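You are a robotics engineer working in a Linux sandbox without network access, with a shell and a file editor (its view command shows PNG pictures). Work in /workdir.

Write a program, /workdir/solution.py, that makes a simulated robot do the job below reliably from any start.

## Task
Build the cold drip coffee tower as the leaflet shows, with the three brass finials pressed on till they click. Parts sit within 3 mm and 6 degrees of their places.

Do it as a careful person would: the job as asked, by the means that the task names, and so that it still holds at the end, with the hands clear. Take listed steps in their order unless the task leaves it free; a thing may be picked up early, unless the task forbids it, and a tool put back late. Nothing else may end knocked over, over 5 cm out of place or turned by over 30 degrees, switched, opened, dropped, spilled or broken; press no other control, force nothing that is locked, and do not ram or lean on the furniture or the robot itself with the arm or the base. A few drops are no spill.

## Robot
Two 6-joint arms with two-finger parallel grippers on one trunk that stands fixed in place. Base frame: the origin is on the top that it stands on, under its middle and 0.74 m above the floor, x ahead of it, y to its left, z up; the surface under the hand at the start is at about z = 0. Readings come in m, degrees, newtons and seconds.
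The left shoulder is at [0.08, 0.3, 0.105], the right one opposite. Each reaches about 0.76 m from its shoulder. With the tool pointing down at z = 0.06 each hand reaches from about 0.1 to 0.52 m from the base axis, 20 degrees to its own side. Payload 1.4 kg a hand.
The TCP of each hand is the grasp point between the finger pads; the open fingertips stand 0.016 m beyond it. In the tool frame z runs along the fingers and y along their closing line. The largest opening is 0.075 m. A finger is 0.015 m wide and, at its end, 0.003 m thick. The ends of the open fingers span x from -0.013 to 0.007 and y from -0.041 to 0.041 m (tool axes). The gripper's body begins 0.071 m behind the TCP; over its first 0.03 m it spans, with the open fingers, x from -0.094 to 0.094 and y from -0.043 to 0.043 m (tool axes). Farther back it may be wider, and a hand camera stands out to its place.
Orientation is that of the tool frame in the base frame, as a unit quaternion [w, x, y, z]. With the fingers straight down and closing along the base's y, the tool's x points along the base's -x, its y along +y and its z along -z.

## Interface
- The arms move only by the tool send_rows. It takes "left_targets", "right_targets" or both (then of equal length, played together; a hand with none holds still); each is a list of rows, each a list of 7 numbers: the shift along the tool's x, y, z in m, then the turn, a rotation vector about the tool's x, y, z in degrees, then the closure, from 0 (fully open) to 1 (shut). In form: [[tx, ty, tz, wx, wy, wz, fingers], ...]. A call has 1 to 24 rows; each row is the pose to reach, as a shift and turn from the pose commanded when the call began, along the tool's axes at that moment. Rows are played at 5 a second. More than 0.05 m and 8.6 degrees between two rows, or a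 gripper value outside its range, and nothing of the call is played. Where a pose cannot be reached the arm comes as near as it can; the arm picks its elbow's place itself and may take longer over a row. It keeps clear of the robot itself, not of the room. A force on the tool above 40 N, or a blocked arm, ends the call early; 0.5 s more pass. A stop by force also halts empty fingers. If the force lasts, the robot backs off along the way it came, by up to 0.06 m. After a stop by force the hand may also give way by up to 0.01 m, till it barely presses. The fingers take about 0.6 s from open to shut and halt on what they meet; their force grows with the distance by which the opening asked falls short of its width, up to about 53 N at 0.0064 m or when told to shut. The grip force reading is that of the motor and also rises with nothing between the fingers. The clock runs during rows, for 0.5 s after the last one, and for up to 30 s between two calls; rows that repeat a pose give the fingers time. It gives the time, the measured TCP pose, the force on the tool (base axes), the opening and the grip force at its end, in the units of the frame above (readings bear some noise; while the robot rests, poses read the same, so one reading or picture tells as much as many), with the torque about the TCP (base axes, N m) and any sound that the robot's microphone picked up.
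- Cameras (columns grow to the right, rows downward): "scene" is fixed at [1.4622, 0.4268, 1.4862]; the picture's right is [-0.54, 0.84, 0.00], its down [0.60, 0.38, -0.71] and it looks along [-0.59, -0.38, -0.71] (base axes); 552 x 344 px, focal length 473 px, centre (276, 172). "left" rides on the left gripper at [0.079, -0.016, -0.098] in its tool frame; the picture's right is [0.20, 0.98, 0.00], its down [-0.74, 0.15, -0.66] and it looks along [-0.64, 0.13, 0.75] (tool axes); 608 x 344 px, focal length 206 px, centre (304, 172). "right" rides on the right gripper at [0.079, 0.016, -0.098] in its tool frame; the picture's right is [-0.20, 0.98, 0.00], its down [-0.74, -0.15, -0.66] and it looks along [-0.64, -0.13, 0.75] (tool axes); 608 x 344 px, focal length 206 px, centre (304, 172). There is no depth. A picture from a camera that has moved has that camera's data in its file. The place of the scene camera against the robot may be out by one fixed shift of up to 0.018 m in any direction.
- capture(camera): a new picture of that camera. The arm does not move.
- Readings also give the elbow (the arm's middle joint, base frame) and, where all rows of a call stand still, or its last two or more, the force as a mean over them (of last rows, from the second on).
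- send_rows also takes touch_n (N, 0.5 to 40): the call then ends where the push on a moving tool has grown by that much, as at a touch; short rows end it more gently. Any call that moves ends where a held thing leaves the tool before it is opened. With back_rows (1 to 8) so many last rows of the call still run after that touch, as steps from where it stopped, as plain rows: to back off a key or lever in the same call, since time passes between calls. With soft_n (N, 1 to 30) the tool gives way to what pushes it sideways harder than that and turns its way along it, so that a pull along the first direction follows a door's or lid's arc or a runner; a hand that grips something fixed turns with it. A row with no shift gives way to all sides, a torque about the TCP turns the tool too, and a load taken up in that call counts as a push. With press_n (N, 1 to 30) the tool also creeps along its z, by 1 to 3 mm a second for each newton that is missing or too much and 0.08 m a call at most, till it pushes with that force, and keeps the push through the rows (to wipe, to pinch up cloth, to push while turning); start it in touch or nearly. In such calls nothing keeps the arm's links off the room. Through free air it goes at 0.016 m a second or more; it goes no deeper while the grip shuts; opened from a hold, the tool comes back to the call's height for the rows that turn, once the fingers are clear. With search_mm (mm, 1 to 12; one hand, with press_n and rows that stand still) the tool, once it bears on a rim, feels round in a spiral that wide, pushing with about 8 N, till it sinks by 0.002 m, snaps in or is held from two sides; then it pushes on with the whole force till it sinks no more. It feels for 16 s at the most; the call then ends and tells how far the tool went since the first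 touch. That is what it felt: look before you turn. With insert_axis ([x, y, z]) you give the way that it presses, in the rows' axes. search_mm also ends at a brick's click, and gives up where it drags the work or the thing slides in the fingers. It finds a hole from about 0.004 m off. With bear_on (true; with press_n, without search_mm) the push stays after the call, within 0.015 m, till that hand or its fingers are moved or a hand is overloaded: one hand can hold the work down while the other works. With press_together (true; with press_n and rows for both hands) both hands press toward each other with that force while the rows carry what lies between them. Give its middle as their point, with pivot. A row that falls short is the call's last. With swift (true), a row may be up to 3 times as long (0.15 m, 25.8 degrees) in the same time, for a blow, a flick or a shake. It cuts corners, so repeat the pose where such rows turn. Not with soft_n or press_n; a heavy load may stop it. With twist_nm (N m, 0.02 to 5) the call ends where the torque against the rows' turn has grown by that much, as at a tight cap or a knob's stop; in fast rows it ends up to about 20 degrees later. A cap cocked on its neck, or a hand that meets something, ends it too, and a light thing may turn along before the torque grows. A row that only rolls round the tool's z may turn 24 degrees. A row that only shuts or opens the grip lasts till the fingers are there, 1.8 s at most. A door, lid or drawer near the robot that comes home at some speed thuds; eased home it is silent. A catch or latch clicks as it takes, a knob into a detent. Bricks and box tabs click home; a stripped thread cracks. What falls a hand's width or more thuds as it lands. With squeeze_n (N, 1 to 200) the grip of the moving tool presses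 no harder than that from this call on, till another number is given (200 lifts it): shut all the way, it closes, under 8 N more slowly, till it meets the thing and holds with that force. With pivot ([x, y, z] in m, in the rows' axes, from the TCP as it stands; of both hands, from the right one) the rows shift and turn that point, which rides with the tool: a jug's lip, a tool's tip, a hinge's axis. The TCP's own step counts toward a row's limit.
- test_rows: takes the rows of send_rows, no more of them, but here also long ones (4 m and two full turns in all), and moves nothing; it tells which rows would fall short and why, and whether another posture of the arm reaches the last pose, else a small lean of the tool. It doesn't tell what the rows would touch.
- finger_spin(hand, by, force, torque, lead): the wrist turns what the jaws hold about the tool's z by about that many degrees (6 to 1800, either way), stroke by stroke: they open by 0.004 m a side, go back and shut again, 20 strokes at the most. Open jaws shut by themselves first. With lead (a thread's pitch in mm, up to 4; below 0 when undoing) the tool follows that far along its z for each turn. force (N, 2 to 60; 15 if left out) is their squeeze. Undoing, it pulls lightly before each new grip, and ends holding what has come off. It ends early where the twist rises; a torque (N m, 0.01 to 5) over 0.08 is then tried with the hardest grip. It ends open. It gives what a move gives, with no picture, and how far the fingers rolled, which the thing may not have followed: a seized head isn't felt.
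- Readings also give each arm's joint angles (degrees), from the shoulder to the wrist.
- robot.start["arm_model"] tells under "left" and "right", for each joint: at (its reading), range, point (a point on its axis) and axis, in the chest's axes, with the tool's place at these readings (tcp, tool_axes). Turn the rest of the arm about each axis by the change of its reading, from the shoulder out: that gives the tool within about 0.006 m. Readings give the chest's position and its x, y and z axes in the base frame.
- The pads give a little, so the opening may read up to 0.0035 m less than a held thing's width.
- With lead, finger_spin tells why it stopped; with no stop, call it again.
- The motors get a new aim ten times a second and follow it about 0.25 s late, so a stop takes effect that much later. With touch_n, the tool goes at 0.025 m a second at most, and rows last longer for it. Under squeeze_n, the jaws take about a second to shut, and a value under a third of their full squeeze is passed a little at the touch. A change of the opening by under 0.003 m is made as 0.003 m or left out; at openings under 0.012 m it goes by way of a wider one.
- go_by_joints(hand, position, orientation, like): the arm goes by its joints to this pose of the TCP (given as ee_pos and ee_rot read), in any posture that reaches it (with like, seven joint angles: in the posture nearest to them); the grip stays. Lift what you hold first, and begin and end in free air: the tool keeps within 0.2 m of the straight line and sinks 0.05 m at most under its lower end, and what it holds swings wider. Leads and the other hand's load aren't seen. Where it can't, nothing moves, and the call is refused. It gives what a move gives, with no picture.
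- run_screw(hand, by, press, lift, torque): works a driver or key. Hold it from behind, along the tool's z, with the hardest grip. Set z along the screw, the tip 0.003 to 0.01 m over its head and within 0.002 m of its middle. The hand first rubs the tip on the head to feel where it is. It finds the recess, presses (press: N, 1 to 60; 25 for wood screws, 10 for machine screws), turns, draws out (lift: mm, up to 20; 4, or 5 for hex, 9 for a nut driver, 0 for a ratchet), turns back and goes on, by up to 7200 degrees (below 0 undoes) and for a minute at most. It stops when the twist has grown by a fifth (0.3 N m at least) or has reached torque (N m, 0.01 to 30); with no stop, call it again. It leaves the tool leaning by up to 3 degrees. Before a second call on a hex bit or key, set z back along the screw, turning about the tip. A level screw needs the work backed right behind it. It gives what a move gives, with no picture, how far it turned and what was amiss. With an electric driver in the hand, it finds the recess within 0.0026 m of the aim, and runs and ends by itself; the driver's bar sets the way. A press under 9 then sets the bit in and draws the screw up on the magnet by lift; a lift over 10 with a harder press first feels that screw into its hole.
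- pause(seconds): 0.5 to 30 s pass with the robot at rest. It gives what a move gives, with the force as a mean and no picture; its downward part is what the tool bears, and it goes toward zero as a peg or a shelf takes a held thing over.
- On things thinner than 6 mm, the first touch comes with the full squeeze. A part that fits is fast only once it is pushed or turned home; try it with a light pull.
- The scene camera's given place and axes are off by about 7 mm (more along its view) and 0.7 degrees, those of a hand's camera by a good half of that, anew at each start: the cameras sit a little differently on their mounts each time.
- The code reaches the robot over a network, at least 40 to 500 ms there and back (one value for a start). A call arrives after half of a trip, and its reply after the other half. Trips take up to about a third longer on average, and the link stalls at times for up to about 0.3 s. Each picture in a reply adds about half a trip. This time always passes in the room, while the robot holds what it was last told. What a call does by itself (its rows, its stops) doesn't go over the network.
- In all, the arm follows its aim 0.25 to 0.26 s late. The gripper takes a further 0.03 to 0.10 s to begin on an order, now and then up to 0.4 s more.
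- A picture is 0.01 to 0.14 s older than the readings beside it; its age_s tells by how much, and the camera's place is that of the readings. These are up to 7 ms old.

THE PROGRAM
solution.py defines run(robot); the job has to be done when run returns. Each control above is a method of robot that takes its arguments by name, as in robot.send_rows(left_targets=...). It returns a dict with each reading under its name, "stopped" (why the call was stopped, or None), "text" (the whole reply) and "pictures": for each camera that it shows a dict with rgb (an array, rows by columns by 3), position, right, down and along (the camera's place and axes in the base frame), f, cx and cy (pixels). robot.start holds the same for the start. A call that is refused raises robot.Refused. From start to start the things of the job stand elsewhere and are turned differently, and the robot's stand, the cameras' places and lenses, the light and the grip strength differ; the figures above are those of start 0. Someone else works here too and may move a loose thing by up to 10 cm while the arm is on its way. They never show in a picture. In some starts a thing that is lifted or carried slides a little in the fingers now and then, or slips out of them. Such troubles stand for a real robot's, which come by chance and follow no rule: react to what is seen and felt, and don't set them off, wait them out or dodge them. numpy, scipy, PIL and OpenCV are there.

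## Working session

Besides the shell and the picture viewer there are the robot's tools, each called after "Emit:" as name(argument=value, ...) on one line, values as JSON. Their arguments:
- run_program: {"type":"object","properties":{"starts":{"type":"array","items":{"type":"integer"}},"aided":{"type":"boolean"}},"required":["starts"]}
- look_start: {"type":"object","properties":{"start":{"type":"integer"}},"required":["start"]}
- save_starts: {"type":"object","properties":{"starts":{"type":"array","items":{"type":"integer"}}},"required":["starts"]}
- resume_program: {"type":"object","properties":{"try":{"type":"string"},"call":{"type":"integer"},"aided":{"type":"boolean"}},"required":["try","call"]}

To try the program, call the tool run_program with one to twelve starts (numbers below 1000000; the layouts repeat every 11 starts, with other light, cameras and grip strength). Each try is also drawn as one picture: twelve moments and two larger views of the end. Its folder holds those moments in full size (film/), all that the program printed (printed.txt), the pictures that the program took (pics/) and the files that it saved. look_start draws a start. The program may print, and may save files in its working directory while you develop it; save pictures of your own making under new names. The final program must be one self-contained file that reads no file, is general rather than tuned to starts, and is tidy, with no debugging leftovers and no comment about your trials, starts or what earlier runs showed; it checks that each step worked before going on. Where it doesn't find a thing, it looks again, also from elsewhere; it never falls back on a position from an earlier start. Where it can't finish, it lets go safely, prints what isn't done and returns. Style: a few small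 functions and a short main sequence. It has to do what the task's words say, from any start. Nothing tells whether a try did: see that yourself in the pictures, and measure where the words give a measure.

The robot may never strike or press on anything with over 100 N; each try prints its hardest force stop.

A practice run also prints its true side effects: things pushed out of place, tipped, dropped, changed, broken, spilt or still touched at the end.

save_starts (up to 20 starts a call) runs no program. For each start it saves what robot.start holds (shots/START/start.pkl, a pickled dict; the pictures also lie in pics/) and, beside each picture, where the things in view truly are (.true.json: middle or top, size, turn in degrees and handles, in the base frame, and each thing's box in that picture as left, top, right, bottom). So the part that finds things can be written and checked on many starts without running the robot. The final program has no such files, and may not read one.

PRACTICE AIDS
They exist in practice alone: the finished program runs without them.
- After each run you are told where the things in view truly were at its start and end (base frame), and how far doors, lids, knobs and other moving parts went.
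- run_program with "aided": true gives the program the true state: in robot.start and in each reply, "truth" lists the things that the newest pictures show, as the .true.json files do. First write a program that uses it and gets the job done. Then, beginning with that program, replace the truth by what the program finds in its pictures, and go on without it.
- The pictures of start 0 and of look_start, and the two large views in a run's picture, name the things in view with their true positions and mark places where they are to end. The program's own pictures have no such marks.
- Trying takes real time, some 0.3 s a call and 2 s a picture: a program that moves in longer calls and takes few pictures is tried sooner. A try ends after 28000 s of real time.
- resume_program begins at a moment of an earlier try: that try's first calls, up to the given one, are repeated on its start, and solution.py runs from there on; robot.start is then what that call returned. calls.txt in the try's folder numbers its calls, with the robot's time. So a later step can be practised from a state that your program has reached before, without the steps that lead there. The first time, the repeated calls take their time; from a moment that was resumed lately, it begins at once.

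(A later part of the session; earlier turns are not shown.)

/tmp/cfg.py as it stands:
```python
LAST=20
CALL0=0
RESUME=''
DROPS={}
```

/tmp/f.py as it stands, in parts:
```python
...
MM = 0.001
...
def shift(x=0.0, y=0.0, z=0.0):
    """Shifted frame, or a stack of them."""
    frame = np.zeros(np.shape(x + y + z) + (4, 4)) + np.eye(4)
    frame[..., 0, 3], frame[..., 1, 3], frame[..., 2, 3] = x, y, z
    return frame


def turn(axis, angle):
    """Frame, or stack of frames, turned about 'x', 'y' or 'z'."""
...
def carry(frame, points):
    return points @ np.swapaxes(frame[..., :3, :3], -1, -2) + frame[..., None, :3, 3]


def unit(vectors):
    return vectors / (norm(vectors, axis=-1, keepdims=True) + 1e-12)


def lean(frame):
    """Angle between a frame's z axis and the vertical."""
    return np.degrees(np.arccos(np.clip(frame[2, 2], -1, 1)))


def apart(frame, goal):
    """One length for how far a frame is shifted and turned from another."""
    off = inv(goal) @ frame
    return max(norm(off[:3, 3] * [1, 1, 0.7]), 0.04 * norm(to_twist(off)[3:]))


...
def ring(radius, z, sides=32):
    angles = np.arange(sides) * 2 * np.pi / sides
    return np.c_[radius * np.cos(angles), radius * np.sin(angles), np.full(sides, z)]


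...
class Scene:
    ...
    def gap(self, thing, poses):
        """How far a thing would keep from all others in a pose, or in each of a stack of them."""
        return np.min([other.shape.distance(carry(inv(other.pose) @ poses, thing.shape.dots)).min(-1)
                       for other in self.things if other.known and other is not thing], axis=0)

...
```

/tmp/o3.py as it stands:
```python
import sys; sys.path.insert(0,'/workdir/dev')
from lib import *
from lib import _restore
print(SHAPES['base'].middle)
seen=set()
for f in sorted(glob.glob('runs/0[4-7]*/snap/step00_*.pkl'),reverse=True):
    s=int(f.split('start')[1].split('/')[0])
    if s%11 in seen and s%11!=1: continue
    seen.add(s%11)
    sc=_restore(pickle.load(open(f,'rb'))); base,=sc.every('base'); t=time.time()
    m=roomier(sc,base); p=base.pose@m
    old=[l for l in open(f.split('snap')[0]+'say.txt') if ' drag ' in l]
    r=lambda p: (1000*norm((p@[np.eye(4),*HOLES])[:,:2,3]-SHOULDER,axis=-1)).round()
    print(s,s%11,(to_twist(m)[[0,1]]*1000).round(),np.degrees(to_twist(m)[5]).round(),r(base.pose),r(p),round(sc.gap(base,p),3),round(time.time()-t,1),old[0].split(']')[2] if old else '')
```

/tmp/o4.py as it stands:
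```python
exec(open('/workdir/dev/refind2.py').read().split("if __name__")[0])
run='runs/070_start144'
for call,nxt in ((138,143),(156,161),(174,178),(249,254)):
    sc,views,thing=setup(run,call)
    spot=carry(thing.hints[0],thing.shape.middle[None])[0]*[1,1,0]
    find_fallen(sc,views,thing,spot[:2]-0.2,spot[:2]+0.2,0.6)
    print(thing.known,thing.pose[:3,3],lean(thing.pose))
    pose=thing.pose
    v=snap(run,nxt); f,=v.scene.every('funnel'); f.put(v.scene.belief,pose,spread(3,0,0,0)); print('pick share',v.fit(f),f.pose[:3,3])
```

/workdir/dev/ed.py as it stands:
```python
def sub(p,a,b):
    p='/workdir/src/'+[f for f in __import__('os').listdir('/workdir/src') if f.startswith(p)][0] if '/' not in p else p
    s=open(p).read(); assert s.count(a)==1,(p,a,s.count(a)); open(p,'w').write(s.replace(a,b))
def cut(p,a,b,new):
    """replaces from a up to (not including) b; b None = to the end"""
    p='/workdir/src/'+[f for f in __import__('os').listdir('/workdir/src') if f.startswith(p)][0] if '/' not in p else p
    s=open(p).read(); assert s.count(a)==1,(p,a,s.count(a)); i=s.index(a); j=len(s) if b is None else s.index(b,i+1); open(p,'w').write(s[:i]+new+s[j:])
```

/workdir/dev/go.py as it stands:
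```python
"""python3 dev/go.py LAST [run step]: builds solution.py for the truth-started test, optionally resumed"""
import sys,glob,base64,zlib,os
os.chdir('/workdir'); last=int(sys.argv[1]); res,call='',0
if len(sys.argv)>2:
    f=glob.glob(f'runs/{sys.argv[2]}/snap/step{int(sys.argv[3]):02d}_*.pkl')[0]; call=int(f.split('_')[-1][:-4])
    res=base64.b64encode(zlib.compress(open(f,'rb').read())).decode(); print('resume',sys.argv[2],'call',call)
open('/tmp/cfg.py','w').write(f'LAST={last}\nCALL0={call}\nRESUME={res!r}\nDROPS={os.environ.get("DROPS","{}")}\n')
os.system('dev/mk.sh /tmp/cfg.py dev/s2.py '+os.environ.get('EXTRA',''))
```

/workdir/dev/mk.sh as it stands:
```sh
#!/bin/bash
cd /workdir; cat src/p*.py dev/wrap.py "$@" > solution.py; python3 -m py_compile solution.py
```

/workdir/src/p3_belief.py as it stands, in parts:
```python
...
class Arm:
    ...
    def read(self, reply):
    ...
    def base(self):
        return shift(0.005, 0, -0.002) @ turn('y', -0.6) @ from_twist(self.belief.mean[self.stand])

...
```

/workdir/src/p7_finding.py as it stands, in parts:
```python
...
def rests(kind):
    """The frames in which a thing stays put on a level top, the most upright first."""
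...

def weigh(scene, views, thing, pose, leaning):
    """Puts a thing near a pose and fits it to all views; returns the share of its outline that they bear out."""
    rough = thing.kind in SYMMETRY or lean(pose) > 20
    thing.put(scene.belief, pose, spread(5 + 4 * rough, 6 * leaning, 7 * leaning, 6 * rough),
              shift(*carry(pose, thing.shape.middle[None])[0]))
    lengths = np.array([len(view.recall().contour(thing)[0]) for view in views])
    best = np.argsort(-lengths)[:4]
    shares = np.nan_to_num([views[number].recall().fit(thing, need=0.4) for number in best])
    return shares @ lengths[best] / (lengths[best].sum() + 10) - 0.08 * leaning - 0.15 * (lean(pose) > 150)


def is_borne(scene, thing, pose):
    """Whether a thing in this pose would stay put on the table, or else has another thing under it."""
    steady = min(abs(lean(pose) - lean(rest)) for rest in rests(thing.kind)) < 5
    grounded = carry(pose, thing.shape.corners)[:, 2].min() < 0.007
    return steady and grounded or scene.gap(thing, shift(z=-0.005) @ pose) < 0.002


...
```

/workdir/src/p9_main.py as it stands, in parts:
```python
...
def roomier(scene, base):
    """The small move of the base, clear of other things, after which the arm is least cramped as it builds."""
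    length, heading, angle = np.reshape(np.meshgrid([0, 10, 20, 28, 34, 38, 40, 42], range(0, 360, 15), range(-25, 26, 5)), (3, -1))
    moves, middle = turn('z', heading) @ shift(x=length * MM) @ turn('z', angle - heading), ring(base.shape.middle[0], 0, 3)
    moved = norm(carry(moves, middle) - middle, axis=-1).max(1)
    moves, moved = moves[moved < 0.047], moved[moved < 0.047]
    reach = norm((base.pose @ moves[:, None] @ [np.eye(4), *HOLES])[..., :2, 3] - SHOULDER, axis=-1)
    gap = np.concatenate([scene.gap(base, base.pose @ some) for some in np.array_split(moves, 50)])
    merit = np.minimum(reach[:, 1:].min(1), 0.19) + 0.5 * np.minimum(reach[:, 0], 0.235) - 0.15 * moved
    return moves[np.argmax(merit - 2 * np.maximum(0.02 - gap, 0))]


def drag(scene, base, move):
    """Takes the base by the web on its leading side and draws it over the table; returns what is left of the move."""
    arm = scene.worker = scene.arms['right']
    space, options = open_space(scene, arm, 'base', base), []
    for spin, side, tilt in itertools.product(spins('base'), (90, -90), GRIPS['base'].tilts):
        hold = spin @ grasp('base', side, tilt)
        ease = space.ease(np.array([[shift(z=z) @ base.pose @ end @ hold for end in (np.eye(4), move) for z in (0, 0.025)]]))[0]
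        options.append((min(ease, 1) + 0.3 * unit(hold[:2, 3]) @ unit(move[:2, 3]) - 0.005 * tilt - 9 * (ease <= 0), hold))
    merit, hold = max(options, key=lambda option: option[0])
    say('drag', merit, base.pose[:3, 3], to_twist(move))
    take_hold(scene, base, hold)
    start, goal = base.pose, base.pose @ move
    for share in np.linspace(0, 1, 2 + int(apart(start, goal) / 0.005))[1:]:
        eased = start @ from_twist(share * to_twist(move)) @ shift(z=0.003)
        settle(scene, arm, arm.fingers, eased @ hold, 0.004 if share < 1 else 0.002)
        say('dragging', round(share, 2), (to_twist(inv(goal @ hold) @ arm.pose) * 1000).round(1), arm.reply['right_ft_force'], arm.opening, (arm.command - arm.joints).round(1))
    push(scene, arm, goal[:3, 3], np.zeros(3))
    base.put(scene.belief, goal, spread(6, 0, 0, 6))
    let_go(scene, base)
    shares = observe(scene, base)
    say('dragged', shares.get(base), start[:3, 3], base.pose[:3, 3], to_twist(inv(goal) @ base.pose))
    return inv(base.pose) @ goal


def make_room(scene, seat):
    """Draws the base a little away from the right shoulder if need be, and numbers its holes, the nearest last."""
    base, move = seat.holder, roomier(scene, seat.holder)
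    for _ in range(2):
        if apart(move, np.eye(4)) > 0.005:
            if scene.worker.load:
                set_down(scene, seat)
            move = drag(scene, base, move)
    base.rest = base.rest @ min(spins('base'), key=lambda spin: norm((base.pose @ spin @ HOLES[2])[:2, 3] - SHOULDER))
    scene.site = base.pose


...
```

```bash
cd /workdir; cat > /tmp/e1.py <<'E'
exec(open('/workdir/dev/ed.py').read())
sub('p7','''def weigh(scene, views, thing, pose, leaning):
    """Puts a thing near a pose and fits it to all views; returns the share of its outline that they bear out."""
''','''def is_steady(kind, pose):
    """Whether a thing in this pose needs nothing to lean on."""
    return min(abs(lean(pose) - lean(rest)) for rest in rests(kind)) < 5


def weigh(scene, views, thing, pose, leaning):
    """Puts a thing near a pose and fits it to all views; returns the share of its outline that they bear out.

    Unlikely poses count for less, and a leaning one the less the more often the step has failed.
    """
''')
sub('p7','''    return shares @ lengths[best] / (lengths[best].sum() + 10) - 0.08 * leaning - 0.15 * (lean(pose) > 150)
''','''    handicap = 0.06 * (1 + scene.failures) * (leaning or not is_steady(thing.kind, pose)) + 0.15 * (lean(pose) > 150)
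    return shares @ lengths[best] / (lengths[best].sum() + 10) - handicap
''')
sub('p7','''    steady = min(abs(lean(pose) - lean(rest)) for rest in rests(thing.kind)) < 5
    grounded = carry(pose, thing.shape.corners)[:, 2].min() < 0.007
    return steady and grounded or scene.gap(thing, shift(z=-0.005) @ pose) < 0.002
''','''    grounded = carry(pose, thing.shape.corners)[:, 2].min() < 0.007
    return grounded and is_steady(thing.kind, pose) or scene.gap(thing, shift(z=-0.005) @ pose) < 0.002
''')
sub('p9','''    length, heading, angle = np.reshape(np.meshgrid([0, 10, 20, 28, 34, 38, 40, 42], range(0, 360, 15), range(-25, 26, 5)), (3, -1))
    moves, middle = turn('z', heading) @ shift(x=length * MM) @ turn('z', angle - heading), ring(base.shape.middle[0], 0, 3)
    moved = norm(carry(moves, middle) - middle, axis=-1).max(1)
''','''    length, heading, angle = np.mgrid[0:0.043:0.0035, 0:360:15, -25:26:5].reshape(3, -1)
    moves = turn('z', heading) @ shift(x=length) @ turn('z', angle - heading)
    middles = ring(base.shape.middle[0], 0, 3)
    moved = norm(carry(moves, middles) - middles, axis=-1).max(1)
''')
sub('p9','''        ease = space.ease(np.array([[shift(z=z) @ base.pose @ end @ hold for end in (np.eye(4), move) for z in (0, 0.025)]]))[0]
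        options.append((min(ease, 1) + 0.3 * unit(hold[:2, 3]) @ unit(move[:2, 3]) - 0.005 * tilt - 9 * (ease <= 0), hold))
''','''        tools = [shift(z=z) @ base.pose @ end @ hold for end in (np.eye(4), move) for z in (0, 0.025)]
        ease, leading = space.ease(np.array([tools]))[0], unit(hold[:2, 3]) @ unit(move[:2, 3])
        options.append((min(ease, 1) + 0.3 * leading - 0.005 * tilt - 9 * (ease <= 0), hold))
''')
E
python3 /tmp/e1.py; OMP_NUM_THREADS=1 python3 /tmp/o4.py | cut -c1-200 & OMP_NUM_THREADS=1 python3 /tmp/o3.py; wait; python3 dev/go.py 20
```

```text
find funn:0.76@0.152,-0.176,0.007 L12* funn:0.72@0.140,-0.176,0.006 L18* funn:0.72@0.146,-0.175,0.000 L0 funn:0.72@0.149,-0.177,0.000 L0 funn:0.71@0.145,-0.178,0.000 L0 funn:0.71@0.142,-0.176,0.000 L0
True [ 0.1462 -0.1751  0.    ] 0.0
pick share 1.0 [ 0.1471 -0.1739  0.    ]
find funn:0.79@0.148,-0.176,0.007 L17* funn:0.74@0.148,-0.178,0.007 L19 funn:0.73@0.143,-0.177,0.000 L0 funn:0.72@0.148,-0.178,0.000 L0 funn:0.67@0.147,-0.179,0.006 L16* funn:0.65@0.147,-0.175,0.005 L
True [ 0.1438 -0.1735  0.    ] 0.0
pick share 0.9827586206896551 [ 0.1454 -0.1756  0.    ]
find funn:0.63@0.151,-0.174,0.000 L0 funn:0.58@0.142,-0.175,0.000 L0 funn:0.53@0.143,-0.168,0.000 L0 funn:0.53@0.146,-0.173,0.000 L0 funn:0.52@0.148,-0.173,0.003 L12* funn:0.46@0.160,-0.171,0.026 L90 
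True [ 0.1468 -0.1747  0.    ] 0.0
pick share 0.8305084745762712 [ 0.1425 -0.1742  0.    ]
find funn:0.68@0.155,-0.223,0.000 L0 funn:0.67@0.152,-0.221,0.000 L0 funn:0.64@0.148,-0.220,0.000 L0 funn:0.59@0.158,-0.216,0.049 L180 funn:0.47@0.150,-0.223,0.024 L180 funn:0.45@0.149,-0.222,0.024 L1
True [ 0.1524 -0.2215  0.    ] 0.0
pick share 0.9591836734693877 [ 0.1527 -0.2234  0.    ]
[0.0164 0.     0.012 ]
144 1 [ 30. -30.] -25.0 [180. 232. 117. 207.] [222. 286. 176. 219.] 0.03 2.7  [ 0.0336 -0.018   0.      0.      0.     -0.4189
118 8 [ 37. -10.] -25.0 [205. 249. 138. 241.] [235. 298. 185. 238.] 0.022 2.3  [ 0.0355 -0.0163  0.      0.      0.     -0.3491
133 1 [ 30. -30.] -25.0 [180. 233. 117. 207.] [222. 286. 177. 220.] 0.03 1.9  [ 0.0337 -0.0177  0.      0.      0.     -0.4189
122 1 [ 30. -30.] -25.0 [182. 236. 120. 207.] [224. 289. 180. 220.] 0.03 1.9  [ 0.0338 -0.0176  0.      0.      0.     -0.4189
111 1 [ 30. -30.] -25.0 [178. 233. 117. 203.] [220. 285. 177. 216.] 0.031 2.0  [ 0.0338 -0.0176  0.      0.      0.     -0.4189
110 0 [ 5. -5.] -20.0 [231. 286. 170. 250.] [237. 302. 192. 234.] 0.04 2.1  [ 0.0026 -0.0042  0.      0.      0.     -0.4189
109 10 [0. 0.] 0.0 [269. 307. 202. 309.] [269. 307. 202. 309.] 0.03 2.1 
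108 9 [ 30. -30.] -25.0 [194. 236. 127. 234.] [235. 295. 180. 246.] 0.03 2.0  [ 0.0291 -0.0246  0.      0.      0.     -0.4189
106 7 [ 2. -2.] -25.0 [232. 284. 169. 258.] [236. 300. 190. 233.] 0.039 2.0  [ 0.002  -0.0046  0.      0.      0.     -0.4189
105 6 [0. 0.] 0.0 [264. 306. 197. 301.] [264. 306. 197. 301.] 0.031 2.1 
104 5 [ 11. -41.] 25.0 [193. 231. 126. 236.] [234. 243. 180. 294.] 0.036 2.1  [ 0.0205 -0.0404  0.      0.      0.     -0.    
100 1 [ 30. -30.] -25.0 [183. 235. 119. 210.] [225. 288. 179. 223.] 0.031 2.1  [ 0.0336 -0.0179  0.      0.      0.     -0.4189
92 4 [ 25. -25.] -25.0 [211. 255. 144. 247.] [245. 306. 191. 253.] 0.031 2.0  [ 0.0231 -0.0268  0.      0.      0.     -0.4189
91 3 [ 11. -41.] 25.0 [204. 244. 137. 246.] [245. 256. 189. 304.] 0.036 2.0  [ 0.0191 -0.0411  0.      0.      0.     -0.    
90 2 [0. 0.] -5.0 [255. 300. 189. 289.] [255. 304. 190. 284.] 0.031 1.9 
89 1 [ 30. -30.] -25.0 [182. 236. 120. 206.] [224. 288. 180. 219.] 0.03 1.9  [ 0.0336 -0.0179  0.      0.      0.     -0.4189
```

```bash
cd /workdir; python3 dev/go.py 1
```

```text
(no output)
```

Emit:
run_program(starts=[144,111,104,91,108,118])

```text
start 144: the program ran to its end; ended at 177 s after 92 calls; force stops 0; side effects: none; picture: runs/071_start144/film.png
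truly, at the start (base frame, m): tower base middle [0.219, -0.272, 0.012], turned 81.0 degrees; drip dish middle [0.428, -0.171, 0.008], turned 99.0 degrees; white funnel middle [0.204, -0.096, 0.012], turned 115.0 degrees; pale post middle [0.241, -0.617, 0.091], turned 99.0 degrees; dark post middle [0.249, -0.667, 0.091], turned 99.0 degrees; pale post middle [0.191, -0.625, 0.091], turned 99.0 degrees; dark post middle [0.199, -0.675, 0.091], turned 99.0 degrees; pale post middle [0.142, -0.633, 0.091], turned 99.0 degrees; dark post middle [0.15, -0.683, 0.091], turned 99.0 degrees; tower shelf middle [0.403, -0.516, 0.006], turned 101.0 degrees; tower shelf middle [0.165, -0.475, 0.006], turned 93.0 degrees; coffee cylinder middle [0.436, 0.003, 0.048], turned 103.0 degrees; steel filter middle [0.335, 0.007, 0.031], turned 76.0 degrees; water globe middle [0.397, 0.11, 0.049], turned 104.0 degrees; globe lid middle [0.193, 0.134, 0.009], turned 58.0 degrees; drip needle middle [0.103, -0.691, 0.065], turned 99.0 degrees
truly, at the end (base frame, m): tower base middle [0.261, -0.261, 0.012], turned 57.0 degrees; drip dish middle [0.275, -0.27, 0.027], turned 83.0 degrees; small carafe middle [0.303, -0.104, 0.044], turned 74.0 degrees; white funnel middle [0.204, -0.096, 0.012], turned 115.0 degrees; pale post middle [0.241, -0.617, 0.091], turned 99.0 degrees; dark post middle [0.249, -0.667, 0.091], turned 99.0 degrees; pale post middle [0.191, -0.625, 0.091], turned 99.0 degrees; dark post middle [0.199, -0.675, 0.091], turned 99.0 degrees; pale post middle [0.142, -0.633, 0.091], turned 99.0 degrees; dark post middle [0.15, -0.683, 0.091], turned 99.0 degrees; tower shelf middle [0.403, -0.516, 0.006], turned 101.0 degrees; tower shelf middle [0.165, -0.475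, 0.006], turned 93.0 degrees; coffee cylinder middle [0.436, 0.003, 0.048], turned 103.0 degrees; steel filter middle [0.335, 0.007, 0.031], turned 76.0 degrees; red spreader middle [0.189, 0.018, 0.01], turned 89.0 degrees; water globe middle [0.397, 0.11, 0.049], turned 104.0 degrees
enough
cpu 37 real 142

start 111: the program ran to its end; ended at 209 s after 109 calls; force stops 0; side effects: none; picture: runs/071_start111/film.png
truly, at the start (base frame, m): tower base middle [0.219, -0.272, 0.012], turned 81.0 degrees; drip dish middle [0.428, -0.171, 0.008], turned 99.0 degrees; small carafe middle [0.303, -0.104, 0.044], turned 74.0 degrees; white funnel middle [0.204, -0.096, 0.012], turned 115.0 degrees; pale post middle [0.241, -0.617, 0.091], turned 99.0 degrees; dark post middle [0.249, -0.667, 0.091], turned 99.0 degrees; pale post middle [0.191, -0.625, 0.091], turned 99.0 degrees; dark post middle [0.199, -0.675, 0.091], turned 99.0 degrees; pale post middle [0.142, -0.633, 0.091], turned 99.0 degrees; dark post middle [0.15, -0.683, 0.091], turned 99.0 degrees; tower shelf middle [0.403, -0.516, 0.006], turned 101.0 degrees; tower shelf middle [0.165, -0.475, 0.006], turned 93.0 degrees; coffee cylinder middle [0.436, 0.003, 0.048], turned 103.0 degrees; red spreader middle [0.189, 0.018, 0.01], turned 89.0 degrees; water globe middle [0.397, 0.11, 0.049], turned 104.0 degrees; globe lid middle [0.193, 0.134, 0.009], turned 58.0 degrees
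truly, at the end (base frame, m): tower base middle [0.256, -0.262, 0.012], turned 59.0 degrees; drip dish middle [0.269, -0.269, 0.027], turned 85.0 degrees; small carafe middle [0.303, -0.104, 0.044], turned 74.0 degrees; pale post middle [0.241, -0.617, 0.091], turned 99.0 degrees; dark post middle [0.249, -0.667, 0.091], turned 99.0 degrees; pale post middle [0.191, -0.625, 0.091], turned 99.0 degrees; dark post middle [0.199, -0.675, 0.091], turned 99.0 degrees; pale post middle [0.142, -0.633, 0.091], turned 99.0 degrees; dark post middle [0.15, -0.683, 0.091], turned 99.0 degrees; tower shelf middle [0.403, -0.516, 0.006], turned 101.0 degrees; tower shelf middle [0.165, -0.475, 0.006], turned 93.0 degrees; coffee cylinder middle [0.436, 0.003, 0.048], turned 103.0 degrees; steel filter middle [0.335, 0.007, 0.031], turned 76.0 degrees; red spreader middle [0.189, 0.018, 0.01], turned 89.0 degrees; water globe middle [0.397, 0.11, 0.049], turned 104.0 degrees; drip needle middle [0.103, -0.691, 0.065], turned 99.0 degrees
enough
cpu 37 real 155

start 104: the program ran to its end; ended at 170 s after 89 calls; force stops 0; side effects: none; picture: runs/071_start104/film.png
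truly, at the start (base frame, m): tower base middle [0.231, -0.28, 0.012], turned 100.0 degrees; drip dish middle [0.335, -0.112, 0.008], turned 84.0 degrees; small carafe middle [0.196, -0.09, 0.044], turned 98.0 degrees; pale post middle [0.164, -0.597, 0.091], turned 92.0 degrees; dark post middle [0.166, -0.647, 0.091], turned 92.0 degrees; pale post middle [0.114, -0.599, 0.091], turned 92.0 degrees; dark post middle [0.116, -0.649, 0.091], turned 92.0 degrees; pale post middle [0.064, -0.6, 0.091], turned 92.0 degrees; dark post middle [0.066, -0.65, 0.091], turned 92.0 degrees; tower shelf middle [0.299, -0.496, 0.006], turned 87.0 degrees; tower shelf middle [0.108, -0.475, 0.006], turned 90.0 degrees; coffee cylinder middle [0.314, -0.013, 0.048], turned 93.0 degrees; steel filter middle [0.21, 0.017, 0.031], turned 78.0 degrees; red spreader middle [0.1, -0.004, 0.01], turned 118.0 degrees; water globe middle [0.325, 0.098, 0.049], turned 62.0 degrees; globe lid middle [0.105, 0.079, 0.009], turned 90.0 degrees
truly, at the end (base frame, m): tower base middle [0.278, -0.288, 0.012], turned 124.0 degrees; drip dish middle [0.293, -0.279, 0.027], turned 42.0 degrees; pale post middle [0.164, -0.597, 0.091], turned 92.0 degrees; dark post middle [0.166, -0.647, 0.091], turned 92.0 degrees; pale post middle [0.114, -0.599, 0.091], turned 92.0 degrees; dark post middle [0.116, -0.649, 0.091], turned 92.0 degrees; pale post middle [0.064, -0.6, 0.091], turned 92.0 degrees; dark post middle [0.066, -0.65, 0.091], turned 92.0 degrees; tower shelf middle [0.299, -0.496, 0.006], turned 87.0 degrees; tower shelf middle [0.108, -0.475, 0.006], turned 90.0 degrees; coffee cylinder middle [0.314, -0.013, 0.048], turned 93.0 degrees; red spreader middle [0.1, -0.004, 0.01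], turned 118.0 degrees; water globe middle [0.325, 0.098, 0.049], turned 62.0 degrees; drip needle middle [0.018, -0.653, 0.065], turned 92.0 degrees; brass finial middle [0.168, -0.697, 0.036], turned 92.0 degrees; brass finial middle [0.118, -0.699, 0.036], turned 92.0 degrees
enough
cpu 33 real 136

start 91: the program ran to its end; ended at 216 s after 118 calls; force stops 0; side effects: none; picture: runs/071_start91/film.png
truly, at the start (base frame, m): tower base middle [0.24, -0.267, 0.012], turned 101.0 degrees; drip dish middle [0.398, -0.137, 0.008], turned 84.0 degrees; white funnel middle [0.183, -0.113, 0.012], turned 79.0 degrees; pale post middle [0.359, -0.615, 0.091], turned 86.0 degrees; dark post middle [0.356, -0.664, 0.091], turned 86.0 degrees; pale post middle [0.31, -0.611, 0.091], turned 86.0 degrees; dark post middle [0.306, -0.661, 0.091], turned 86.0 degrees; pale post middle [0.26, -0.607, 0.091], turned 86.0 degrees; dark post middle [0.256, -0.657, 0.091], turned 86.0 degrees; tower shelf middle [0.411, -0.471, 0.006], turned 96.0 degrees; tower shelf middle [0.217, -0.481, 0.006], turned 90.0 degrees; coffee cylinder middle [0.391, 0.05, 0.048], turned 94.0 degrees; steel filter middle [0.298, 0.016, 0.031], turned 107.0 degrees; water globe middle [0.4, 0.15, 0.049], turned 82.0 degrees; globe lid middle [0.144, 0.107, 0.009], turned 63.0 degrees; drip needle middle [0.208, -0.655, 0.065], turned 86.0 degrees
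truly, at the end (base frame, m): tower base middle [0.286, -0.273, 0.012], turned 125.0 degrees; drip dish middle [0.3, -0.263, 0.027], turned 73.0 degrees; small carafe middle [0.294, -0.092, 0.044], turned 98.0 degrees; pale post middle [0.359, -0.615, 0.091], turned 86.0 degrees; dark post middle [0.356, -0.664, 0.091], turned 86.0 degrees; pale post middle [0.31, -0.611, 0.091], turned 86.0 degrees; dark post middle [0.306, -0.661, 0.091], turned 86.0 degrees; pale post middle [0.26, -0.607, 0.091], turned 86.0 degrees; dark post middle [0.256, -0.657, 0.091], turned 86.0 degrees; tower shelf middle [0.411, -0.471, 0.006], turned 96.0 degrees; tower shelf middle [0.217, -0.481, 0.006], turned 90.0 degrees; coffee cylinder middle [0.391, 0.05, 0.048], turned 94.0 degrees; steel filter middle [0.298, 0.016, 0.031], turned 107.0 degrees; red spreader middle [0.146, 0.017, 0.01], turned 101.0 degrees; water globe middle [0.4, 0.15, 0.049], turned 82.0 degrees; drip needle middle [0.208, -0.655, 0.065], turned 86.0 degrees
drip dish: the part has slipped out of the fingers
enough
cpu 47 real 173

start 108: the program ran to its end; ended at 333 s after 147 calls; force stops 0; side effects: none; picture: runs/071_start108/film.png
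truly, at the start (base frame, m): tower base middle [0.232, -0.283, 0.012], turned 93.0 degrees; drip dish middle [0.286, -0.115, 0.008], turned 79.0 degrees; small carafe middle [0.176, -0.121, 0.044], turned 112.0 degrees; white funnel middle [-0.048, -0.234, 0.012], turned 69.0 degrees; pale post middle [0.249, -0.635, 0.091], turned 100.0 degrees; dark post middle [0.257, -0.684, 0.091], turned 100.0 degrees; pale post middle [0.2, -0.643, 0.091], turned 100.0 degrees; dark post middle [0.208, -0.693, 0.091], turned 100.0 degrees; pale post middle [0.15, -0.652, 0.091], turned 100.0 degrees; dark post middle [0.159, -0.701, 0.091], turned 100.0 degrees; tower shelf middle [0.284, -0.476, 0.006], turned 93.0 degrees; tower shelf middle [0.074, -0.477, 0.006], turned 86.0 degrees; coffee cylinder middle [0.313, 0.005, 0.048], turned 85.0 degrees; steel filter middle [0.198, 0.001, 0.031], turned 101.0 degrees; red spreader middle [0.106, -0.008, 0.01], turned 100.0 degrees; water globe middle [0.316, 0.106, 0.049], turned 82.0 degrees
truly, at the end (base frame, m): tower base middle [0.271, -0.265, 0.012], turned 69.0 degrees; drip dish middle [0.286, -0.27, 0.027], turned 44.0 degrees; small carafe middle [0.176, -0.121, 0.044], turned 112.0 degrees; white funnel middle [-0.048, -0.234, 0.012], turned 69.0 degrees; pale post middle [0.249, -0.635, 0.091], turned 100.0 degrees; dark post middle [0.257, -0.684, 0.091], turned 100.0 degrees; pale post middle [0.2, -0.643, 0.091], turned 100.0 degrees; dark post middle [0.208, -0.693, 0.091], turned 100.0 degrees; pale post middle [0.15, -0.652, 0.091], turned 100.0 degrees; dark post middle [0.159, -0.701, 0.091], turned 100.0 degrees; tower shelf middle [0.284, -0.476, 0.006], turned 93.0 degrees; tower shelf middle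 [0.074, -0.477, 0.006], turned 86.0 degrees; coffee cylinder middle [0.313, 0.005, 0.048], turned 85.0 degrees; water globe middle [0.316, 0.106, 0.049], turned 82.0 degrees; drip needle middle [0.112, -0.71, 0.065], turned 100.0 degrees; brass finial middle [0.266, -0.733, 0.036], turned 100.0 degrees
enough
cpu 81 real 238

start 118: the program ran to its end; ended at 204 s after 89 calls; force stops 0; side effects: none; picture: runs/071_start118/film.png
truly, at the start (base frame, m): tower base middle [0.245, -0.266, 0.012], turned 95.0 degrees; drip dish middle [0.429, -0.214, 0.008], turned 107.0 degrees; small carafe middle [0.274, -0.114, 0.044], turned 106.0 degrees; white funnel middle [0.111, -0.158, 0.012], turned 81.0 degrees; pale post middle [0.354, -0.635, 0.091], turned 78.0 degrees; dark post middle [0.344, -0.684, 0.091], turned 78.0 degrees; pale post middle [0.305, -0.625, 0.091], turned 78.0 degrees; dark post middle [0.295, -0.673, 0.091], turned 78.0 degrees; pale post middle [0.257, -0.614, 0.091], turned 78.0 degrees; dark post middle [0.246, -0.663, 0.091], turned 78.0 degrees; tower shelf middle [0.42, -0.451, 0.006], turned 91.0 degrees; tower shelf middle [0.182, -0.468, 0.006], turned 99.0 degrees; coffee cylinder middle [0.435, -0.042, 0.048], turned 94.0 degrees; steel filter middle [0.319, 0.009, 0.031], turned 86.0 degrees; red spreader middle [0.102, -0.073, 0.01], turned 100.0 degrees; water globe middle [0.373, 0.141, 0.049], turned 112.0 degrees
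truly, at the end (base frame, m): tower base middle [0.286, -0.278, 0.012], turned 116.0 degrees; drip dish middle [0.3, -0.272, 0.027], turned 104.0 degrees; small carafe middle [0.274, -0.114, 0.044], turned 106.0 degrees; white funnel middle [0.111, -0.158, 0.012], turned 81.0 degrees; pale post middle [0.354, -0.635, 0.091], turned 78.0 degrees; dark post middle [0.344, -0.684, 0.091], turned 78.0 degrees; pale post middle [0.305, -0.625, 0.091], turned 78.0 degrees; dark post middle [0.295, -0.673, 0.091], turned 78.0 degrees; pale post middle [0.257, -0.614, 0.091], turned 78.0 degrees; dark post middle [0.246, -0.663, 0.091], turned 78.0 degrees; tower shelf middle [0.42, -0.451, 0.006], turned 91.0 degrees; tower shelf middle [0.182, -0.468, 0.006], turned 99.0 degrees; coffee cylinder middle [0.435, -0.042, 0.048], turned 94.0 degrees; steel filter middle [0.319, 0.009, 0.031], turned 86.0 degrees; red spreader middle [0.102, -0.073, 0.01], turned 100.0 degrees; water globe middle [0.373, 0.141, 0.049], turned 112.0 degrees
enough
cpu 37 real 156
```

```bash
cd /workdir; for s in 144 111 104 91 108 118; do echo $s; grep -E "drag |dragged|dragging 1.0|closed 0.01[89]" runs/071_start$s/say.txt | cut -c1-200; done; grep -E "survey|find" runs/071_start108/say.txt | cut -c1-200
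```

```text
144
[25 90s 101r] drag 1.2897777478742052 [ 0.2391 -0.2773  0.    ] [ 0.0297 -0.0297  0.      0.      0.     -0.4363]
[33 104s 106r] closed 0.0192 [-0.8  0.6  1.1  1.1  0.2 -3.1]
[58 132s 119r] dragging 1.0 [ -1.2   0.1  -3.   -3.2   1.1 -13. ] [-3.1, -1.0, -8.2] 0.0192 [ 0.1 -1.2 -2.3 -4.6 -2.6  3.6]
[62 137s 121r] dragged 0.7435897435897436 [ 0.2378 -0.2734  0.    ] [ 0.2788 -0.269   0.    ] [-0.0008  0.0001  0.      0.      0.      0.02  ]
111
[29 110s 108r] drag 1.2897777478742052 [ 0.2355 -0.2725  0.    ] [ 0.0297 -0.0297  0.      0.      0.     -0.4363]
[38 124s 112r] closed 0.0192 [-0.1 -0.4  1.2 -0.8 -2.4  3.7]
[67 158s 128r] dragging 1.0 [ -1.3  -3.2  -2.2   1.   -8.7 -41.1] [-5.3, -0.5, -2.8] 0.0192 [-0.7 -0.7 -2.  -8.4 -1.7  4.3]
[71 163s 130r] dragged 0.7662337662337663 [ 0.2341 -0.2721  0.    ] [ 0.2714 -0.2693  0.    ] [-0.0047  0.0007  0.      0.      0.      0.0502]
104
[24 89s 97r] drag 1.2897777478742052 [ 0.2505 -0.2788  0.    ] [ 0.0109 -0.0406  0.      0.      0.      0.4363]
[32 102s 101r] closed 0.0192 [-0.2  0.4  0.9  3.8  6.1 -4.2]
[53 126s 112r] dragging 1.0 [-0.5  1.6 -2.1  3.4 -0.3  5.5] [-3.8, 0.3, -8.0] 0.0192 [ 0.1 -1.8 -1.6 -3.3 -0.6 -2. ]
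[57 130s 113r] dragged 0.7478632478632479 [ 0.25   -0.2732  0.    ] [ 0.2916 -0.2762  0.    ] [ 0.001   0.0002  0.      0.      0.     -0.0189]
91
[29 103s 111r] drag 1.2897777478742052 [ 0.2627 -0.2619  0.    ] [ 0.0109 -0.0406  0.      0.      0.      0.4363]
[36 115s 114r] closed 0.0192 [ 0.   0.9  0.9 -1.4  6.8 -6.2]
[59 139s 125r] dragging 1.0 [ 0.3  0.8 -2.  -1.6  2.2  7.2] [-3.9, 1.1, -8.1] 0.0192 [ 0.1 -1.4 -2.2 -3.3 -0.3 -2.3]
[63 143s 127r] dragged 0.7982456140350878 [ 0.2631 -0.2595  0.    ] [ 0.3047 -0.2608  0.    ] [ 0.0012  0.0002  0.      0.      0.     -0.0217]
108
[75 246s 196r] drag 1.2897777478742052 [ 0.2519 -0.2813  0.    ] [ 0.0297 -0.0297  0.      0.      0.     -0.4363]
[83 258s 200r] closed 0.0192 [-0.4 -0.1  1.  -5.1  0.3  0. ]
[112 289s 214r] dragging 1.0 [-1.1 -0.5 -2.9 -2.8 -6.3 -1.3] [-3.1, -2.4, -9.0] 0.0192 [-0.1 -1.2 -2.2 -2.1 -4.5  2.6]
[116 293s 217r] dragged 0.8095238095238095 [ 0.2515 -0.2791  0.    ] [ 0.2901 -0.2621  0.    ] [0.0014 0.0036 0.     0.     0.     0.0313]
118
[26 104s 112r] drag 1.2897777478742052 [ 0.2628 -0.2683  0.    ] [ 0.0109 -0.0406  0.      0.      0.      0.4363]
[36 122s 117r] closed 0.0191 [-0.2 -1.   0.3  3.4  0.7  3.3]
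[58 153s 130r] dragging 1.0 [-0.6 -1.6 -3.7 -4.3 -3.9 49.2] [-3.8, 1.9, -6.8] 0.0191 [ 0.2 -1.3 -2.3 -3.4 -0.4 -1.6]
[62 158s 132r] dragged 0.7086956521739131 [ 0.2607 -0.2658  0.    ] [ 0.3003 -0.2731  0.    ] [ 0.0004  0.0017  0.      0.      0.     -0.0605]
[0 0s 2r] find leaf:0.91@-0.067,-0.619,0.000 L0 leaf:0.18@-0.135,-0.439,0.000 L0 leaf:0.13@-0.070,-0.785,0.000 L0 leaf:0.00@0.579,-0.634,0.000 L0
[23 50s 31r] find shel:0.95@0.095,-0.481,0.000 L0 shel:0.91@0.303,-0.485,0.000 L0 base:0.71@0.251,-0.286,0.000 L0 shel:0.47@0.242,-0.284,0.000 L0 base:0.35@0.294,-0.484,0.000 L0 base:0.33@0.099,-0.479
[23 50s 58r] find rack:0.80@0.192,-0.711,0.000 L0 rack:0.38@0.275,-0.689,0.000 L0 rack:0.33@0.135,-0.743,0.000 L0 rack:0.09@0.079,-0.675,0.000 L0
[23 50s 81r] find lid:0.87@0.083,0.080,0.000 L0 lid:0.85@0.077,0.076,0.000 L0 filt:0.84@0.198,-0.002,0.000 L0 drip:0.80@0.287,-0.118,0.000 L0 spre:0.76@0.109,-0.013,0.000 L0 spre:0.75@0.102,-0.016,0.0
[23 50s 88r] find funn:0.29@0.424,-0.244,0.000 L0 funn:0.24@0.423,-0.005,0.000 L0 funn:0.22@0.416,-0.024,0.000 L0 funn:0.15@0.391,-0.620,0.000 L0
[23 50s 97r] find cara:0.79@0.178,-0.123,0.000 L0 glob:0.78@0.315,0.102,0.000 L0 coff:0.73@0.316,0.001,0.000 L0 cara:0.58@0.316,0.101,0.000 L0 glob:0.53@0.301,0.103,0.000 L0 coff:0.44@0.311,0.099,0.00
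[23 50s 98r] survey ['funnel']
[50 144s 138r] find filt:0.86@0.198,-0.001,0.000 L0 drip:0.84@0.283,-0.119,0.000 L0 lid:0.84@0.084,0.082,0.000 L0 lid:0.83@0.081,0.077,0.000 L0 spre:0.77@0.101,-0.015,0.000 L0 spre:0.76@0.106,-0.013,0
[50 144s 143r] find funn:0.28@0.418,-0.254,0.000 L0 funn:0.26@0.411,-0.229,0.000 L0 funn:0.23@0.416,0.230,0.000 L0 funn:0.18@0.411,-0.014,0.000 L0
[50 144s 143r] survey ['funnel']
[74 226s 187r] find filt:0.87@0.198,-0.003,0.000 L0 lid:0.83@0.080,0.076,0.000 L0 spre:0.81@0.104,-0.016,0.000 L0 drip:0.80@0.286,-0.119,0.000 L0 spre:0.78@0.107,-0.012,0.000 L0 funn:0.77@-0.046,-0.23
[74 226s 189r] survey []
```

```bash
cd /workdir; cat > /tmp/e1.py <<'E'
exec(open('/workdir/dev/ed.py').read())
sub('p9','np.mgrid[0:0.043:0.0035,','np.mgrid[0:0.041:0.004,')
sub('p9','moves[moved < 0.047], moved[moved < 0.047]','moves[moved < 0.046], moved[moved < 0.046]')
sub('p9','apart(move, np.eye(4)) > 0.005','apart(move, np.eye(4)) > 0.004')
E
python3 /tmp/e1.py; OMP_NUM_THREADS=1 python3 /tmp/o3.py | cut -c1-100; cp -r src /tmp/src_bak16; python3 dev/final.py /tmp/f.py; python3 dev/go.py 20
```

```text
[0.0164 0.     0.012 ]
91 3 [ 10. -39.] 25.0 [206. 246. 139. 247.] [245. 256. 189. 304.] 0.039 2.1  [ 0.0109 -0.0406  0.   
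144 1 [ 35. -20.] -25.0 [181. 233. 117. 207.] [220. 284. 177. 214.] 0.03 1.6  [ 0.0297 -0.0297  0.  
118 8 [ 20. -35.] 25.0 [205. 249. 139. 242.] [245. 264. 184. 300.] 0.024 1.6  [ 0.0109 -0.0406  0.  
111 1 [ 35. -20.] -25.0 [178. 232. 116. 202.] [217. 282. 176. 209.] 0.03 1.5  [ 0.0297 -0.0297  0.  
108 9 [ 28. -28.] -25.0 [193. 236. 126. 232.] [232. 292. 177. 242.] 0.03 1.5  [ 0.0297 -0.0297  0.  
104 5 [ 10. -39.] 25.0 [192. 230. 125. 235.] [231. 240. 176. 291.] 0.034 1.6  [ 0.0109 -0.0406  0.  
144 1 [ 35. -20.] -25.0 [180. 232. 117. 207.] [219. 283. 176. 213.] 0.03 1.6  [ 0.0336 -0.018   0.  
133 1 [ 35. -20.] -25.0 [180. 233. 117. 207.] [219. 284. 177. 214.] 0.03 1.6  [ 0.0337 -0.0177  0.  
122 1 [ 35. -20.] -25.0 [182. 236. 120. 207.] [221. 287. 180. 214.] 0.03 1.6  [ 0.0338 -0.0176  0.  
111 1 [ 35. -20.] -25.0 [178. 233. 117. 203.] [218. 283. 177. 210.] 0.03 1.6  [ 0.0338 -0.0176  0.  
110 0 [ 3. -3.] -25.0 [231. 286. 170. 250.] [235. 300. 194. 226.] 0.034 1.5  [ 0.0026 -0.0042  0.   
109 10 [0. 0.] 0.0 [269. 307. 202. 309.] [269. 307. 202. 309.] 0.03 1.5 
106 7 [ 3. -3.] -25.0 [232. 284. 169. 258.] [236. 300. 190. 234.] 0.04 1.5  [ 0.002  -0.0046  0.    
105 6 [0. 0.] 0.0 [264. 306. 197. 301.] [264. 306. 197. 301.] 0.031 1.6 
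100 1 [ 35. -20.] -25.0 [183. 235. 119. 210.] [222. 286. 178. 217.] 0.03 1.6  [ 0.0336 -0.0179  0.  
92 4 [ 25. -25.] -25.0 [211. 255. 144. 247.] [246. 307. 192. 254.] 0.03 1.6  [ 0.0231 -0.0268  0.   
90 2 [0. 0.] -5.0 [255. 300. 189. 289.] [255. 304. 190. 284.] 0.031 1.6 
89 1 [ 35. -20.] -25.0 [182. 236. 120. 206.] [221. 286. 180. 214.] 0.03 1.6  [ 0.0336 -0.0179  0.   
unused top set()
unused attrs set() set()
2037 lines; over 130: [] over 120: 0
```

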